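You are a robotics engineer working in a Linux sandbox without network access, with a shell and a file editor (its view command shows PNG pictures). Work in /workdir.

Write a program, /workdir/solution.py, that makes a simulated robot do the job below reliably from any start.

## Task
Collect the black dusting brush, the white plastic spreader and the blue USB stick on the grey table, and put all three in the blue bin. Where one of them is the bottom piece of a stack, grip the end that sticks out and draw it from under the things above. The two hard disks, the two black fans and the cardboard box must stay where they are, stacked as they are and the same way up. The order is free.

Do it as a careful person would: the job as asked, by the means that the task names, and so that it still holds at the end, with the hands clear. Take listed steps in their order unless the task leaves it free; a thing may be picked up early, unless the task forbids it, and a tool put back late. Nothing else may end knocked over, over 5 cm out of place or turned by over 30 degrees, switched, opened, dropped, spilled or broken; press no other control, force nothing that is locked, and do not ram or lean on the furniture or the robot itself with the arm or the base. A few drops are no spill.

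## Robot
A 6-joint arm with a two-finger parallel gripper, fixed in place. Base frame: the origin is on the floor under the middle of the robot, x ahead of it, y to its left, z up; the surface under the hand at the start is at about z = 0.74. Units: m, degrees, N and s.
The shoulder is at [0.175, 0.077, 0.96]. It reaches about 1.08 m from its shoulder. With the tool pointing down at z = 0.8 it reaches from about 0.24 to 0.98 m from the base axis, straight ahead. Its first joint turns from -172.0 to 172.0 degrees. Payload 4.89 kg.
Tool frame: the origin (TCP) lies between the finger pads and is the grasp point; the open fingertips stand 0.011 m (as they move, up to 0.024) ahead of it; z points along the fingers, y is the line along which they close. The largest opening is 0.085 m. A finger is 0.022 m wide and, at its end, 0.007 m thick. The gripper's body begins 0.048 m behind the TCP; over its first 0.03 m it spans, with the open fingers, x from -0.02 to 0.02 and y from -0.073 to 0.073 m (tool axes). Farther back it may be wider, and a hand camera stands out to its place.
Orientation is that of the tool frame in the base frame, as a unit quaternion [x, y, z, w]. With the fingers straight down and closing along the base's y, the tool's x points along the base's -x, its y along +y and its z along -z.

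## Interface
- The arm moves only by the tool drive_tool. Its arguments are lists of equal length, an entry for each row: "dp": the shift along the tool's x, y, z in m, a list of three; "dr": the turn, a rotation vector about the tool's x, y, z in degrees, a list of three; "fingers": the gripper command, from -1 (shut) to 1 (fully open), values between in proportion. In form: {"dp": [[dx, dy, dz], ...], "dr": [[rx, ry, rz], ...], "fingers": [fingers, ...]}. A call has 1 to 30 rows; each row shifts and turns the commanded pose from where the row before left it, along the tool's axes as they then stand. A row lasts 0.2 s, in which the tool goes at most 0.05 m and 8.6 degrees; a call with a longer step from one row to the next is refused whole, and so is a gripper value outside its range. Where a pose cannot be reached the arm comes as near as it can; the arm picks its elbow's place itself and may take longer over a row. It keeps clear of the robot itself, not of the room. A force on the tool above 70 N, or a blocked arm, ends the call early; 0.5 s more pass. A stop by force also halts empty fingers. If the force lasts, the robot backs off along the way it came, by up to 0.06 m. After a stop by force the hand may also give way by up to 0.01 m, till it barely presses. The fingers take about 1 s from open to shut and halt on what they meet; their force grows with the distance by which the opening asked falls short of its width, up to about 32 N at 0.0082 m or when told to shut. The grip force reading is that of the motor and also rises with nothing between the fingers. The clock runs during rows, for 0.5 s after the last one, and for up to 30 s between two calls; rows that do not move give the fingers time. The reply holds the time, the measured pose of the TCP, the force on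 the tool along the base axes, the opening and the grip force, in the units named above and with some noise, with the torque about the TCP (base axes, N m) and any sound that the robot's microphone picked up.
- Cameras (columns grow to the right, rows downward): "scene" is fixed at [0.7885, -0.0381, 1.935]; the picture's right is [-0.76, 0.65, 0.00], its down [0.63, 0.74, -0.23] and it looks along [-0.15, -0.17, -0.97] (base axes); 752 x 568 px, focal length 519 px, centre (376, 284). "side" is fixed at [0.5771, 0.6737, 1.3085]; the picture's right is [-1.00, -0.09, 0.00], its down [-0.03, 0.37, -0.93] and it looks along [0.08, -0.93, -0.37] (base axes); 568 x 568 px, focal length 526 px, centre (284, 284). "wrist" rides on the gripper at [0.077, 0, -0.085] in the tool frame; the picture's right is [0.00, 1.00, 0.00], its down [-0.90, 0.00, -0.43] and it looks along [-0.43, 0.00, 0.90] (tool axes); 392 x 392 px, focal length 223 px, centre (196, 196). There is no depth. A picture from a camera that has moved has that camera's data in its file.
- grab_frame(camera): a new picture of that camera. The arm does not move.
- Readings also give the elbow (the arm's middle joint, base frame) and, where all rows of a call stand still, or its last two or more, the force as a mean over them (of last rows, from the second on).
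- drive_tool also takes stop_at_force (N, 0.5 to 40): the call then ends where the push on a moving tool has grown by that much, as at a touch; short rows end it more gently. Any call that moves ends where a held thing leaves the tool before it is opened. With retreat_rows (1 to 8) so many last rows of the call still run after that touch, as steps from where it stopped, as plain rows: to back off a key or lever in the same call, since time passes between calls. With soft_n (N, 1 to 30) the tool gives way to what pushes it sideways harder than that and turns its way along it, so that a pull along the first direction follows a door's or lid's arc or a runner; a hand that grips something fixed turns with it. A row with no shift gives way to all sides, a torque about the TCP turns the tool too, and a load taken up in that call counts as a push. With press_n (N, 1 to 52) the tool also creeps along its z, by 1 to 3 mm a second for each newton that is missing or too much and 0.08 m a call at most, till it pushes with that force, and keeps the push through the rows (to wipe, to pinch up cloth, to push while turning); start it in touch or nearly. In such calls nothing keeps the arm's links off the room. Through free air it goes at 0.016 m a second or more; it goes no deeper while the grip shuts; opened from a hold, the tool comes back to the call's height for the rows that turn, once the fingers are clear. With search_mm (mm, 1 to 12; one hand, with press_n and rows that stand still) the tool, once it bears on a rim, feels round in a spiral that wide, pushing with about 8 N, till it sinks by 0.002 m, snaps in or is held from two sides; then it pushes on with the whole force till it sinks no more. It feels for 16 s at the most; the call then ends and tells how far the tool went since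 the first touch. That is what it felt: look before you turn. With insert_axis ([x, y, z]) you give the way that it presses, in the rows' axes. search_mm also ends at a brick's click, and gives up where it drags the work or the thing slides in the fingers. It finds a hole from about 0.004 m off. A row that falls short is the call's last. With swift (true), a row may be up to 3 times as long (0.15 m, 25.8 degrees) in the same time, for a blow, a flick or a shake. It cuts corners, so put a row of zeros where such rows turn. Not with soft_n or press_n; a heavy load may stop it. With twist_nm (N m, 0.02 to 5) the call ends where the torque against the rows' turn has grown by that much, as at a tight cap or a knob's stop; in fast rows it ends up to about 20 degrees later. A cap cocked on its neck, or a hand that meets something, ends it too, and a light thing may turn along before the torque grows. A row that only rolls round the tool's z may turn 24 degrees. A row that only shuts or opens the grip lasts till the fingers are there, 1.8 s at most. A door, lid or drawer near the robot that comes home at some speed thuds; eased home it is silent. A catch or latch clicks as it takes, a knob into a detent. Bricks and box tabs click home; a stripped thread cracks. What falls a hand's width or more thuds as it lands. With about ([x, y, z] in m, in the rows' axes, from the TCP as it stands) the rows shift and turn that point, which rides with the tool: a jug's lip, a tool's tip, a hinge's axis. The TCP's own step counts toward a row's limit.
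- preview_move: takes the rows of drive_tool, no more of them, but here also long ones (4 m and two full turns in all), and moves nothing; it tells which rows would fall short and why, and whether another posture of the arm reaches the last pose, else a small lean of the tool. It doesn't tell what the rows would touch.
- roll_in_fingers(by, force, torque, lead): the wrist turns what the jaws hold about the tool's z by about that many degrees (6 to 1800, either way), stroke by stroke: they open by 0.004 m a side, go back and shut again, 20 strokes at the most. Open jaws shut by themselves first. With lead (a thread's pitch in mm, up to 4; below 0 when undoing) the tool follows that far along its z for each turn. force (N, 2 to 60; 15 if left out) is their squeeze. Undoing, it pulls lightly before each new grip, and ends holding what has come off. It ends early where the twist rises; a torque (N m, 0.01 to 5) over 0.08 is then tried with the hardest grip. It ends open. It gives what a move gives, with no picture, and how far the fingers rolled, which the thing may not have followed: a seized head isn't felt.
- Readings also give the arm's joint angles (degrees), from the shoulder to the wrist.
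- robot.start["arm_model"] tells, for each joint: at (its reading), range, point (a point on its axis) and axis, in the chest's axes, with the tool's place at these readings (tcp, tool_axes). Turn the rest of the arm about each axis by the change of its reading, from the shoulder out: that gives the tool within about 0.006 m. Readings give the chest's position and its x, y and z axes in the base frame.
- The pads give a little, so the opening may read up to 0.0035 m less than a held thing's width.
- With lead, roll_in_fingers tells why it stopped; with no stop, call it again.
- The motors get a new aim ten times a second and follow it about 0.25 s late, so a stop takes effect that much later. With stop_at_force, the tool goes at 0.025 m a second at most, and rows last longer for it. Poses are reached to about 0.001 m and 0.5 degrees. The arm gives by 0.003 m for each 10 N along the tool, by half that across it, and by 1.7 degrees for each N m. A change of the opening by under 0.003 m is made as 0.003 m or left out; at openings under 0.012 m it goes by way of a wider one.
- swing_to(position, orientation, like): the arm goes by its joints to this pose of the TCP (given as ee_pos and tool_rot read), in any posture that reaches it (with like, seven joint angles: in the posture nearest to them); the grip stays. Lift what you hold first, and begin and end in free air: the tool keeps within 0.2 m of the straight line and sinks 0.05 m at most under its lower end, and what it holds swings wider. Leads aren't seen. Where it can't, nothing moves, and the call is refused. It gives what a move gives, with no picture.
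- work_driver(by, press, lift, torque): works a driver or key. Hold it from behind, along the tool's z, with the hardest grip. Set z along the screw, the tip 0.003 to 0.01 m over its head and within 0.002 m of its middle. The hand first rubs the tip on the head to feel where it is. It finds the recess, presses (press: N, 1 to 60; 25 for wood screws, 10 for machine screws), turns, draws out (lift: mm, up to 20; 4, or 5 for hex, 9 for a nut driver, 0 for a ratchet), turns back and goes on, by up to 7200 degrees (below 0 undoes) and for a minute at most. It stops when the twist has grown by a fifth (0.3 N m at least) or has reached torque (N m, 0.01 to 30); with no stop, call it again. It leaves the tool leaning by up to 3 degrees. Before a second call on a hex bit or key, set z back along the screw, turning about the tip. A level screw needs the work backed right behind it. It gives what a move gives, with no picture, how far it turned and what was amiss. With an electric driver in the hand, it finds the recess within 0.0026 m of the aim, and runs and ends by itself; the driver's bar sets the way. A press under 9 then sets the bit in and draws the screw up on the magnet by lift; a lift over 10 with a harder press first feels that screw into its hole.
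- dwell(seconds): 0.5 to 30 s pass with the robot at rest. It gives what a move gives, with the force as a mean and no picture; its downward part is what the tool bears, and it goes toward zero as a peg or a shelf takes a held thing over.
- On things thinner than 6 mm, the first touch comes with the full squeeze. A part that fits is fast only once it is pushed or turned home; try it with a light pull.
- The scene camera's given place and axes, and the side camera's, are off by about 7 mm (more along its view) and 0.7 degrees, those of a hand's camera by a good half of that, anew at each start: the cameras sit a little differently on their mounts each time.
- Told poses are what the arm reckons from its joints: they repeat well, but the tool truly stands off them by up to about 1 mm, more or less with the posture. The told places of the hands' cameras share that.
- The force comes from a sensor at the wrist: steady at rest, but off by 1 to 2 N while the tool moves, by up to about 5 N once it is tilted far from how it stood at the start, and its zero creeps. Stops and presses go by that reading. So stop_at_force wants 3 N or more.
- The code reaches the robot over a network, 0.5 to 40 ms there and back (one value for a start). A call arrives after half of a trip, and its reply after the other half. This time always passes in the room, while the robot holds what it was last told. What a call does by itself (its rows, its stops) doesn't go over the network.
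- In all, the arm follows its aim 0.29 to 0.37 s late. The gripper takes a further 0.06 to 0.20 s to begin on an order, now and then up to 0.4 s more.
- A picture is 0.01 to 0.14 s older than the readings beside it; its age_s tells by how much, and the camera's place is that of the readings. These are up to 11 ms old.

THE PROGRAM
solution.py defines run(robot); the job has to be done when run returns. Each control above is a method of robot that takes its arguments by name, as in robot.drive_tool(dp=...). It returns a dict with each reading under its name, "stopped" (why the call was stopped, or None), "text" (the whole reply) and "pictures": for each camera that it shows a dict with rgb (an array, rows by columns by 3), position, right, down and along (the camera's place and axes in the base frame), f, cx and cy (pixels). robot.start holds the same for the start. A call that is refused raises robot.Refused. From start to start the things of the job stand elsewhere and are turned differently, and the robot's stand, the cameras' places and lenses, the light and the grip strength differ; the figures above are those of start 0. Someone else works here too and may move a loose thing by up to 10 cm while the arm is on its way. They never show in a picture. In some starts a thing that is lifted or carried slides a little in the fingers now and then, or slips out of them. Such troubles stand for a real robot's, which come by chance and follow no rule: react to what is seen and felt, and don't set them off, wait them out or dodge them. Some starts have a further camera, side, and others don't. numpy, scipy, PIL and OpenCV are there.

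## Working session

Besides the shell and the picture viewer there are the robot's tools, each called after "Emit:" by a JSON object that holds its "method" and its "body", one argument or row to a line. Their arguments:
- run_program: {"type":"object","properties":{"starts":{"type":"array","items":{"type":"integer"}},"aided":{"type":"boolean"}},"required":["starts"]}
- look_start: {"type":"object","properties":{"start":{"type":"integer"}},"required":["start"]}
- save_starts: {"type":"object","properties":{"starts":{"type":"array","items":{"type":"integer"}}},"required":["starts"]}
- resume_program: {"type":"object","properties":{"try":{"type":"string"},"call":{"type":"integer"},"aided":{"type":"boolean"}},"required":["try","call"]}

Start 0 reads:
time: 0.0
ee_pos: [0.4009, -0.2678, 1.151]
tool_rot: [0.0, 1.0, 0.0, 0.0]
ft_force: [0.0, 0.0, 0.0]
wrist_torque: [0.0, 0.0, 0.0]
opening: 0.0853
finger_force: 0.0
joint angles: [-56.2, -10.8, 0.0, 98.5, 87.7, 90.0, -56.2]
elbow: [0.0207, 0.07, 1.3772]
chest position: [0.0001, 0.0001, 0.96]
chest axes: [[1.0, 0.0002, 0.0], [-0.0002, 1.0, 0.0], [0.0, 0.0, 1.0]]
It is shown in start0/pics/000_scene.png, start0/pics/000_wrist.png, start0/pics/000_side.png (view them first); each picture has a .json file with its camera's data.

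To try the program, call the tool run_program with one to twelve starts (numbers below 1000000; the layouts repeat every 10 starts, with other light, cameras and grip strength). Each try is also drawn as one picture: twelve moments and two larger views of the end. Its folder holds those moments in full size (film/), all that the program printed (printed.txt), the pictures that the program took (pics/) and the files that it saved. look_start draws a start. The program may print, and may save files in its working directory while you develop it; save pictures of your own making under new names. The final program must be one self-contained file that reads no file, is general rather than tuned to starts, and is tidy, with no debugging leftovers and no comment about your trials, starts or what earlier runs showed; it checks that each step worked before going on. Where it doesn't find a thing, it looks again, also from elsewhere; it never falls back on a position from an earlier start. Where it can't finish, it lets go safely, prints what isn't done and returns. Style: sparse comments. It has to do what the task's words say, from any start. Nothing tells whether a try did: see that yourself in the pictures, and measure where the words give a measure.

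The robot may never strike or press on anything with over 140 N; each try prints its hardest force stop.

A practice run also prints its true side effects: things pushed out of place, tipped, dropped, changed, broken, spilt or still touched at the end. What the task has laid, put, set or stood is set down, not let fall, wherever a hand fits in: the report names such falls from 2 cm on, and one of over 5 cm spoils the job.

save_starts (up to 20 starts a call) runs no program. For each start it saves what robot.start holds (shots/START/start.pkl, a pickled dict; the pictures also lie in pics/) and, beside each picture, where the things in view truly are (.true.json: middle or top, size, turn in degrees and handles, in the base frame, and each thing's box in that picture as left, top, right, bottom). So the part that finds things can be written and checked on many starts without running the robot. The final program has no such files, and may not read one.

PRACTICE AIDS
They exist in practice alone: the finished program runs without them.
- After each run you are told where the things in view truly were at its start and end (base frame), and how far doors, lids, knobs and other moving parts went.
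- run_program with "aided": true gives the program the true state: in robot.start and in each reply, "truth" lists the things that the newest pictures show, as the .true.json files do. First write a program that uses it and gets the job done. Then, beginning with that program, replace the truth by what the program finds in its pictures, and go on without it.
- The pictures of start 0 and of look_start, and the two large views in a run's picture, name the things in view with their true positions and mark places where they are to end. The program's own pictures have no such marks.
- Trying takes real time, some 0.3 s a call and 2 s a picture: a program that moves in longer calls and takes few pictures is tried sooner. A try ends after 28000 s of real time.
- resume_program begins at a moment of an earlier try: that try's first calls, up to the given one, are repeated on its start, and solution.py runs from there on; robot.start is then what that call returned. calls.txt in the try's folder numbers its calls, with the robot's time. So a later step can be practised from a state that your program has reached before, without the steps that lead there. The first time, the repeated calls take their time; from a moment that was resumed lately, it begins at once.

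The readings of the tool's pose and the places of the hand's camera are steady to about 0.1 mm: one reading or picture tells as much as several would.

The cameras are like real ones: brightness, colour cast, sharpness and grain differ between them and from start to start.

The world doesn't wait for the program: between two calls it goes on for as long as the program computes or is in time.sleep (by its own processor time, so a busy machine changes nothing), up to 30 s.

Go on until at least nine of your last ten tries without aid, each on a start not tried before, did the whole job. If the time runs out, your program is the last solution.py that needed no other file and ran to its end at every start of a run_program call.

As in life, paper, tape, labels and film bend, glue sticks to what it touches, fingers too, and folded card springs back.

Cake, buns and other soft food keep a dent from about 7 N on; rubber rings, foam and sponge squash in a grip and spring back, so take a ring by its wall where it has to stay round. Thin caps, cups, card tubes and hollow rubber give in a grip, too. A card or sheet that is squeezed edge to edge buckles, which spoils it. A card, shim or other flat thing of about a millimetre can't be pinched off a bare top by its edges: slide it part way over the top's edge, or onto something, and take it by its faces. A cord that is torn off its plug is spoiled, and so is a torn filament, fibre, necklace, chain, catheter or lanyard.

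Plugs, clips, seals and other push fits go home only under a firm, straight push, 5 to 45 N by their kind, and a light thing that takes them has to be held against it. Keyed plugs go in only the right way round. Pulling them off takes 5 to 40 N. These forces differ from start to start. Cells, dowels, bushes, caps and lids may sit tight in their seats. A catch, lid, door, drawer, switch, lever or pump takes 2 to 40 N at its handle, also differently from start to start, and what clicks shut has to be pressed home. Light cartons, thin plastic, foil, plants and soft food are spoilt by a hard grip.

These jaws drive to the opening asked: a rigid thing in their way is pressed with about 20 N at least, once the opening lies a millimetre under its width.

```bash
cd /workdir; ls -laR . | head -50; cat start0/pics/*.json; nproc; free -g; python3 -V; pip list 2>/dev/null
```

```text
.:
total 16
drwxr-xr-x  4 agent agent 4096 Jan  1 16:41 .
drwxr-xr-x 22 root  root  4096 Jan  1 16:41 ..
drwxr-xr-x  2 agent agent 4096 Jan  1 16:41 pics
drwxr-xr-x  3 agent agent 4096 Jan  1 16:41 start0

./pics:
total 8
drwxr-xr-x 2 agent agent 4096 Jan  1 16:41 .
drwxr-xr-x 4 agent agent 4096 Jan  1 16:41 ..

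./start0:
total 12
drwxr-xr-x 3 agent agent 4096 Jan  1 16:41 .
drwxr-xr-x 4 agent agent 4096 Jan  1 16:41 ..
drwxr-xr-x 2 agent agent 4096 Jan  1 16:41 pics

./start0/pics:
total 1284
drwxr-xr-x 2 agent agent   4096 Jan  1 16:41 .
drwxr-xr-x 3 agent agent   4096 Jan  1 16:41 ..
-rw-r--r-- 1 agent agent    197 Jan  1  1970 000_scene.json
-rw-r--r-- 1 agent agent 583791 Jan  1  1970 000_scene.png
-rw-r--r-- 1 agent agent    199 Jan  1  1970 000_side.json
-rw-r--r-- 1 agent agent 494544 Jan  1  1970 000_side.png
-rw-r--r-- 1 agent agent    196 Jan  1  1970 000_wrist.json
-rw-r--r-- 1 agent agent 212024 Jan  1  1970 000_wrist.png
{"position": [0.7885, -0.0381, 1.935], "right": [-0.7633, 0.6461, 0.0], "down": [0.629, 0.7431, -0.2284], "along": [-0.1476, -0.1743, -0.9736], "f": 518.6, "cx": 376.0, "cy": 284.0, "age_s": 0.114}{"position": [0.5771, 0.6737, 1.3085], "right": [-0.9958, -0.0912, 0.0], "down": [-0.0336, 0.3666, -0.9298], "along": [0.0848, -0.9259, -0.3681], "f": 526.3, "cx": 284.0, "cy": 284.0, "age_s": 0.099}{"position": [0.3249, -0.2677, 1.2351], "right": [0.0003, 1.0, 0.0008], "down": [0.9032, -0.0006, 0.4294], "along": [0.4294, 0.0005, -0.9032], "f": 223.4, "cx": 196.0, "cy": 196.0, "age_s": 0.032}2
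               total        used        free      shared  buff/cache   available
Mem:               3           0           3           0           0           3
Swap:              0           0           0
Python 3.13.15
```

View /workdir/start0/pics/000_scene.png

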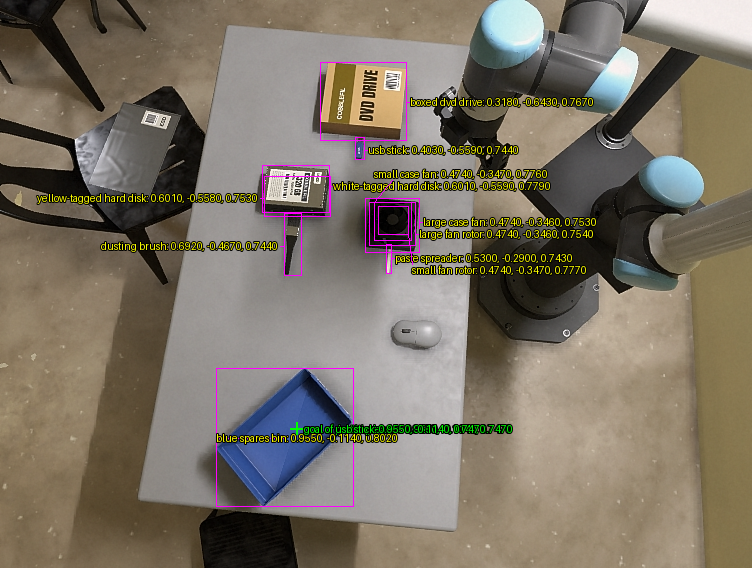

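View /workdir/start0/pics/000_wrist.png

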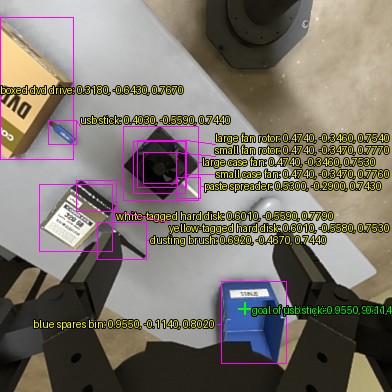

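View /workdir/start0/pics/000_side.png

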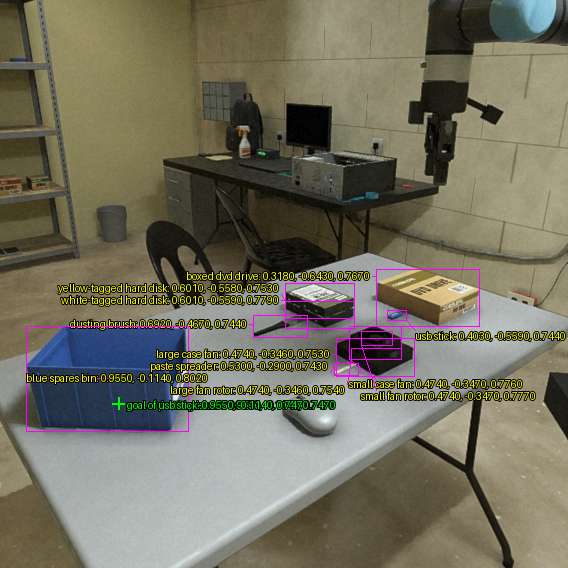

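Emit:
{"method": "save_starts", "body": {
  "starts": [0,1,2,3,4,5,6,7,8,9,10,11,12,13,14,15,16,17,18,19]
}}

```text
shots/0: start.pkl, pics/000_scene.true.json, pics/000_wrist.true.json, pics/000_side.true.json
shots/1: start.pkl, pics/000_scene.true.json, pics/000_wrist.true.json, pics/000_side.true.json
shots/2: start.pkl, pics/000_scene.true.json, pics/000_wrist.true.json, pics/000_side.true.json
shots/3: start.pkl, pics/000_scene.true.json, pics/000_wrist.true.json, pics/000_side.true.json
shots/4: start.pkl, pics/000_scene.true.json, pics/000_wrist.true.json, pics/000_side.true.json
shots/5: start.pkl, pics/000_scene.true.json, pics/000_wrist.true.json, pics/000_side.true.json
shots/6: start.pkl, pics/000_scene.true.json, pics/000_wrist.true.json, pics/000_side.true.json
shots/7: start.pkl, pics/000_scene.true.json, pics/000_wrist.true.json, pics/000_side.true.json
shots/8: start.pkl, pics/000_scene.true.json, pics/000_wrist.true.json, pics/000_side.true.json
shots/9: start.pkl, pics/000_scene.true.json, pics/000_wrist.true.json, pics/000_side.true.json
shots/10: start.pkl, pics/000_scene.true.json, pics/000_wrist.true.json, pics/000_side.true.json
shots/11: start.pkl, pics/000_scene.true.json, pics/000_wrist.true.json, pics/000_side.true.json
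shots/12: start.pkl, pics/000_scene.true.json, pics/000_wrist.true.json, pics/000_side.true.json
shots/13: start.pkl, pics/000_scene.true.json, pics/000_wrist.true.json, pics/000_side.true.json
shots/14: start.pkl, pics/000_scene.true.json, pics/000_wrist.true.json, pics/000_side.true.json
shots/15: start.pkl, pics/000_scene.true.json, pics/000_wrist.true.json, pics/000_side.true.json
shots/16: start.pkl, pics/000_scene.true.json, pics/000_wrist.true.json, pics/000_side.true.json
shots/17: start.pkl, pics/000_scene.true.json, pics/000_wrist.true.json, pics/000_side.true.json
shots/18: start.pkl, pics/000_scene.true.json, pics/000_wrist.true.json, pics/000_side.true.json
shots/19: start.pkl, pics/000_scene.true.json, pics/000_wrist.true.json, pics/000_side.true.json
```

```bash
cd /workdir; ls -R shots | head -40; ls pics | head; python3 -c "
import numpy, scipy, PIL, cv2; print(numpy.__version__, scipy.__version__, PIL.__version__, cv2.__version__)
"; python3 -c "import matplotlib" ; python3 -c "import sklearn"; python3 -c "import torch"; which gcc g++
```

```text
shots:
0
1
10
11
12
13
14
15
16
17
18
19
2
3
4
5
6
7
8
9

shots/0:
pics
start.pkl

shots/0/pics:
000_scene.json
000_scene.png
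000_scene.true.json
000_side.json
000_side.png
000_side.true.json
000_wrist.json
000_wrist.png
000_wrist.true.json

shots/1:
pics
start.pkl
2.3.5 1.16.1 12.3.0 4.12.0Traceback (most recent call last):
  File "<string>", line 1, in <module>
    import matplotlib
ModuleNotFoundError: No module named 'matplotlib'
Traceback (most recent call last):
  File "<string>", line 1, in <module>
    import sklearn
ModuleNotFoundError: No module named 'sklearn'
Traceback (most recent call last):
  File "<string>", line 1, in <module>
    import torch
ModuleNotFoundError: No module named 'torch'
which: no gcc in (/usr/local/sbin:/usr/local/bin:/usr/sbin:/usr/bin:/sbin:/bin)
which: no g++ in (/usr/local/sbin:/usr/local/bin:/usr/sbin:/usr/bin:/sbin:/bin)
```

```bash
cd /workdir; python3 -c "
import pickle,json
s=pickle.load(open('shots/0/start.pkl','rb'))
for k,v in s.items():
    if k!='pictures': print(k,v)
for k,v in s['pictures'].items(): print(k,{a:(b if a!='rgb' else b.shape) for a,b in v.items()})
print(open('shots/0/pics/000_scene.true.json').read())
"
python3 -c "
from PIL import Image
import numpy as np
for name,rng in (('a',range(0,4)),('b',range(4,8)),('c',range(8,12))):
    W=Image.new('RGB',(1600,1200))
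    for j,i in enumerate(rng):
        im=Image.open(f'shots/{i}/pics/000_scene.png'); print(i,im.size)
        W.paste(im,((j%2)*800,(j//2)*600))
    W.save(f'/tmp/m_{name}.png')
"
```

```text
stopped None
text time: 0.0
ee_pos: [0.4009, -0.2678, 1.151]
tool_rot: [0.0, 1.0, 0.0, 0.0]
ft_force: [0.0, 0.0, 0.0]
wrist_torque: [0.0, 0.0, 0.0]
opening: 0.0853
finger_force: 0.0
joint angles: [-56.2, -10.8, 0.0, 98.5, 87.7, 90.0, -56.2]
elbow: [0.0207, 0.07, 1.3772]
chest position: [0.0001, 0.0001, 0.96]
chest axes: [[1.0, 0.0002, 0.0], [-0.0002, 1.0, 0.0], [0.0, 0.0, 1.0]]
time 0.0
ee_pos [0.4009, -0.2678, 1.151]
tool_rot [0.0, 1.0, 0.0, 0.0]
ft_force [0.0, 0.0, 0.0]
wrist_torque [0.0, 0.0, 0.0]
opening 0.0853
finger_force 0.0
joint angles [-56.2, -10.8, 0.0, 98.5, 87.7, 90.0, -56.2]
elbow [0.0207, 0.07, 1.3772]
chest position [0.0001, 0.0001, 0.96]
chest axes [[1.0, 0.0002, 0.0], [-0.0002, 1.0, 0.0], [0.0, 0.0, 1.0]]
arm_model {'at': [-56.15, -10.79, 0.0, 98.52, 87.75, 89.99, -56.17], 'range': [[-170.0, 170.0], [-95.0, 112.0], [0.0, 0.0], [2.0, 164.0], [-66.0, 273.0], [-170.0, 170.0], [-175.0, 175.0]], 'point': [[0.06, 0.0, 0.0], [0.1746, 0.0769, 0.0], [0.1746, 0.0769, 0.0], [0.0215, 0.07, 0.4175], [0.2397, -0.2553, 0.433], [0.3452, -0.1846, 0.433], [0.4009, -0.2677, 0.3331]], 'axis': [[0.0, 0.0, 1.0], [0.8305, 0.557, 0.0], [0.0, 0.0, 0.0], [0.8305, 0.557, 0.0], [-0.8305, -0.557, 0.0], [-0.557, 0.8305, -0.0003], [0.0003, -0.0002, -1.0]], 'slides': [False, False, False, False, False, False, False], 'tcp': [0.4009, -0.2677, 0.191], 'tool_axes': [[-1.0, -0.0003, -0.0003], [-0.0003, 1.0, -0.0002], [0.0003, -0.0002, -1.0]]}
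scene {'position': array([ 0.7885, -0.0381,  1.935 ]), 'right': array([-0.7633,  0.6461,  0.    ]), 'down': array([ 0.629 ,  0.7431, -0.2284]), 'along': array([-0.1476, -0.1743, -0.9736]), 'f': 518.6, 'cx': 376.0, 'cy': 284.0, 'age_s': 0.114, 'rgb': (568, 752, 3)}
wrist {'position': array([ 0.3249, -0.2677,  1.2351]), 'right': array([3.e-04, 1.e+00, 8.e-04]), 'down': array([ 9.032e-01, -6.000e-04,  4.294e-01]), 'along': array([ 4.294e-01,  5.000e-04, -9.032e-01]), 'f': 223.4, 'cx': 196.0, 'cy': 196.0, 'age_s': 0.032, 'rgb': (392, 392, 3)}
side {'position': array([0.5771, 0.6737, 1.3085]), 'right': array([-0.9958, -0.0912,  0.    ]), 'down': array([-0.0336,  0.3666, -0.9298]), 'along': array([ 0.0848, -0.9259, -0.3681]), 'f': 526.3, 'cx': 284.0, 'cy': 284.0, 'age_s': 0.099, 'rgb': (568, 568, 3)}
{"time_s": 0.0, "things": [{"name": "dusting brush", "centre": [0.692, -0.467, 0.744], "size": [0.155, 0.032, 0.008], "yaw": -135.0, "tilt": 0, "foot_top_z": [0.74, 0.748], "box": [284, 213, 301, 275]}, {"name": "blue spares bin", "centre": [0.955, -0.114, 0.802], "size": [0.15, 0.235, 0.125], "yaw": -87.0, "tilt": 0, "foot_top_z": [0.74, 0.865], "handles": [[0.841, -0.12, 0.805]], "box": [216, 368, 353, 506]}, {"name": "paste spreader", "centre": [0.53, -0.29, 0.743], "size": [0.082, 0.016, 0.005], "yaw": -135.0, "tilt": 0, "foot_top_z": [0.74, 0.745], "box": [386, 244, 391, 273]}, {"name": "usb stick", "centre": [0.403, -0.559, 0.744], "size": [0.058, 0.018, 0.009], "yaw": -135.0, "tilt": 0, "foot_top_z": [0.74, 0.749], "box": [355, 137, 364, 159]}, {"name": "white-tagged hard disk", "centre": [0.601, -0.559, 0.779], "size": [0.102, 0.026, 0.147], "yaw": -135.0, "tilt": 88, "foot_top_z": [0.763, 0.794], "box": [262, 165, 329, 212]}, {"name": "yellow-tagged hard disk", "centre":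 [0.601, -0.558, 0.753], "size": [0.102, 0.026, 0.147], "yaw": -135.0, "tilt": 89, "foot_top_z": [0.738, 0.767], "box": [264, 176, 330, 216]}, {"name": "large case fan", "centre": [0.474, -0.346, 0.753], "size": [0.12, 0.12, 0.025], "yaw": -135.0, "tilt": 1, "foot_top_z": [0.74, 0.766], "box": [365, 198, 419, 252]}, {"name": "small case fan", "centre": [0.474, -0.347, 0.776], "size": [0.08, 0.08, 0.025], "yaw": -135.0, "tilt": 1, "foot_top_z": [0.763, 0.789], "box": [374, 202, 411, 240]}, {"name": "boxed dvd drive", "centre": [0.318, -0.643, 0.767], "size": [0.17, 0.2, 0.055], "yaw": -135.0, "tilt": 0, "foot_top_z": [0.74, 0.795], "box": [320, 62, 406, 140]}, {"name": "small fan rotor", "centre": [0.474, -0.347, 0.777], "moves": "turns", "axis": [-0.01, -0.01, 1.0], "pivot": [0.474, -0.347, 0.773], "now": 0.0, "shut_open": [0.0, 360.0], "box": [378, 206, 408, 234]}, {"name": "large fan rotor", "centre": [0.474, -0.346, 0.754], "moves": "turns", "axis": [-0.01, -0.01, 1.0], "pivot": [0.474, -0.346, 0.75], "now": 0.0, "shut_open": [0.0, 360.0], "box": [369, 202, 415, 245]}]}
0 (752, 568)
1 (752, 568)
2 (752, 568)
3 (752, 568)
4 (752, 568)
5 (752, 568)
6 (752, 568)
7 (752, 568)
8 (752, 568)
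9 (752, 568)
10 (752, 568)
11 (752, 568)
```

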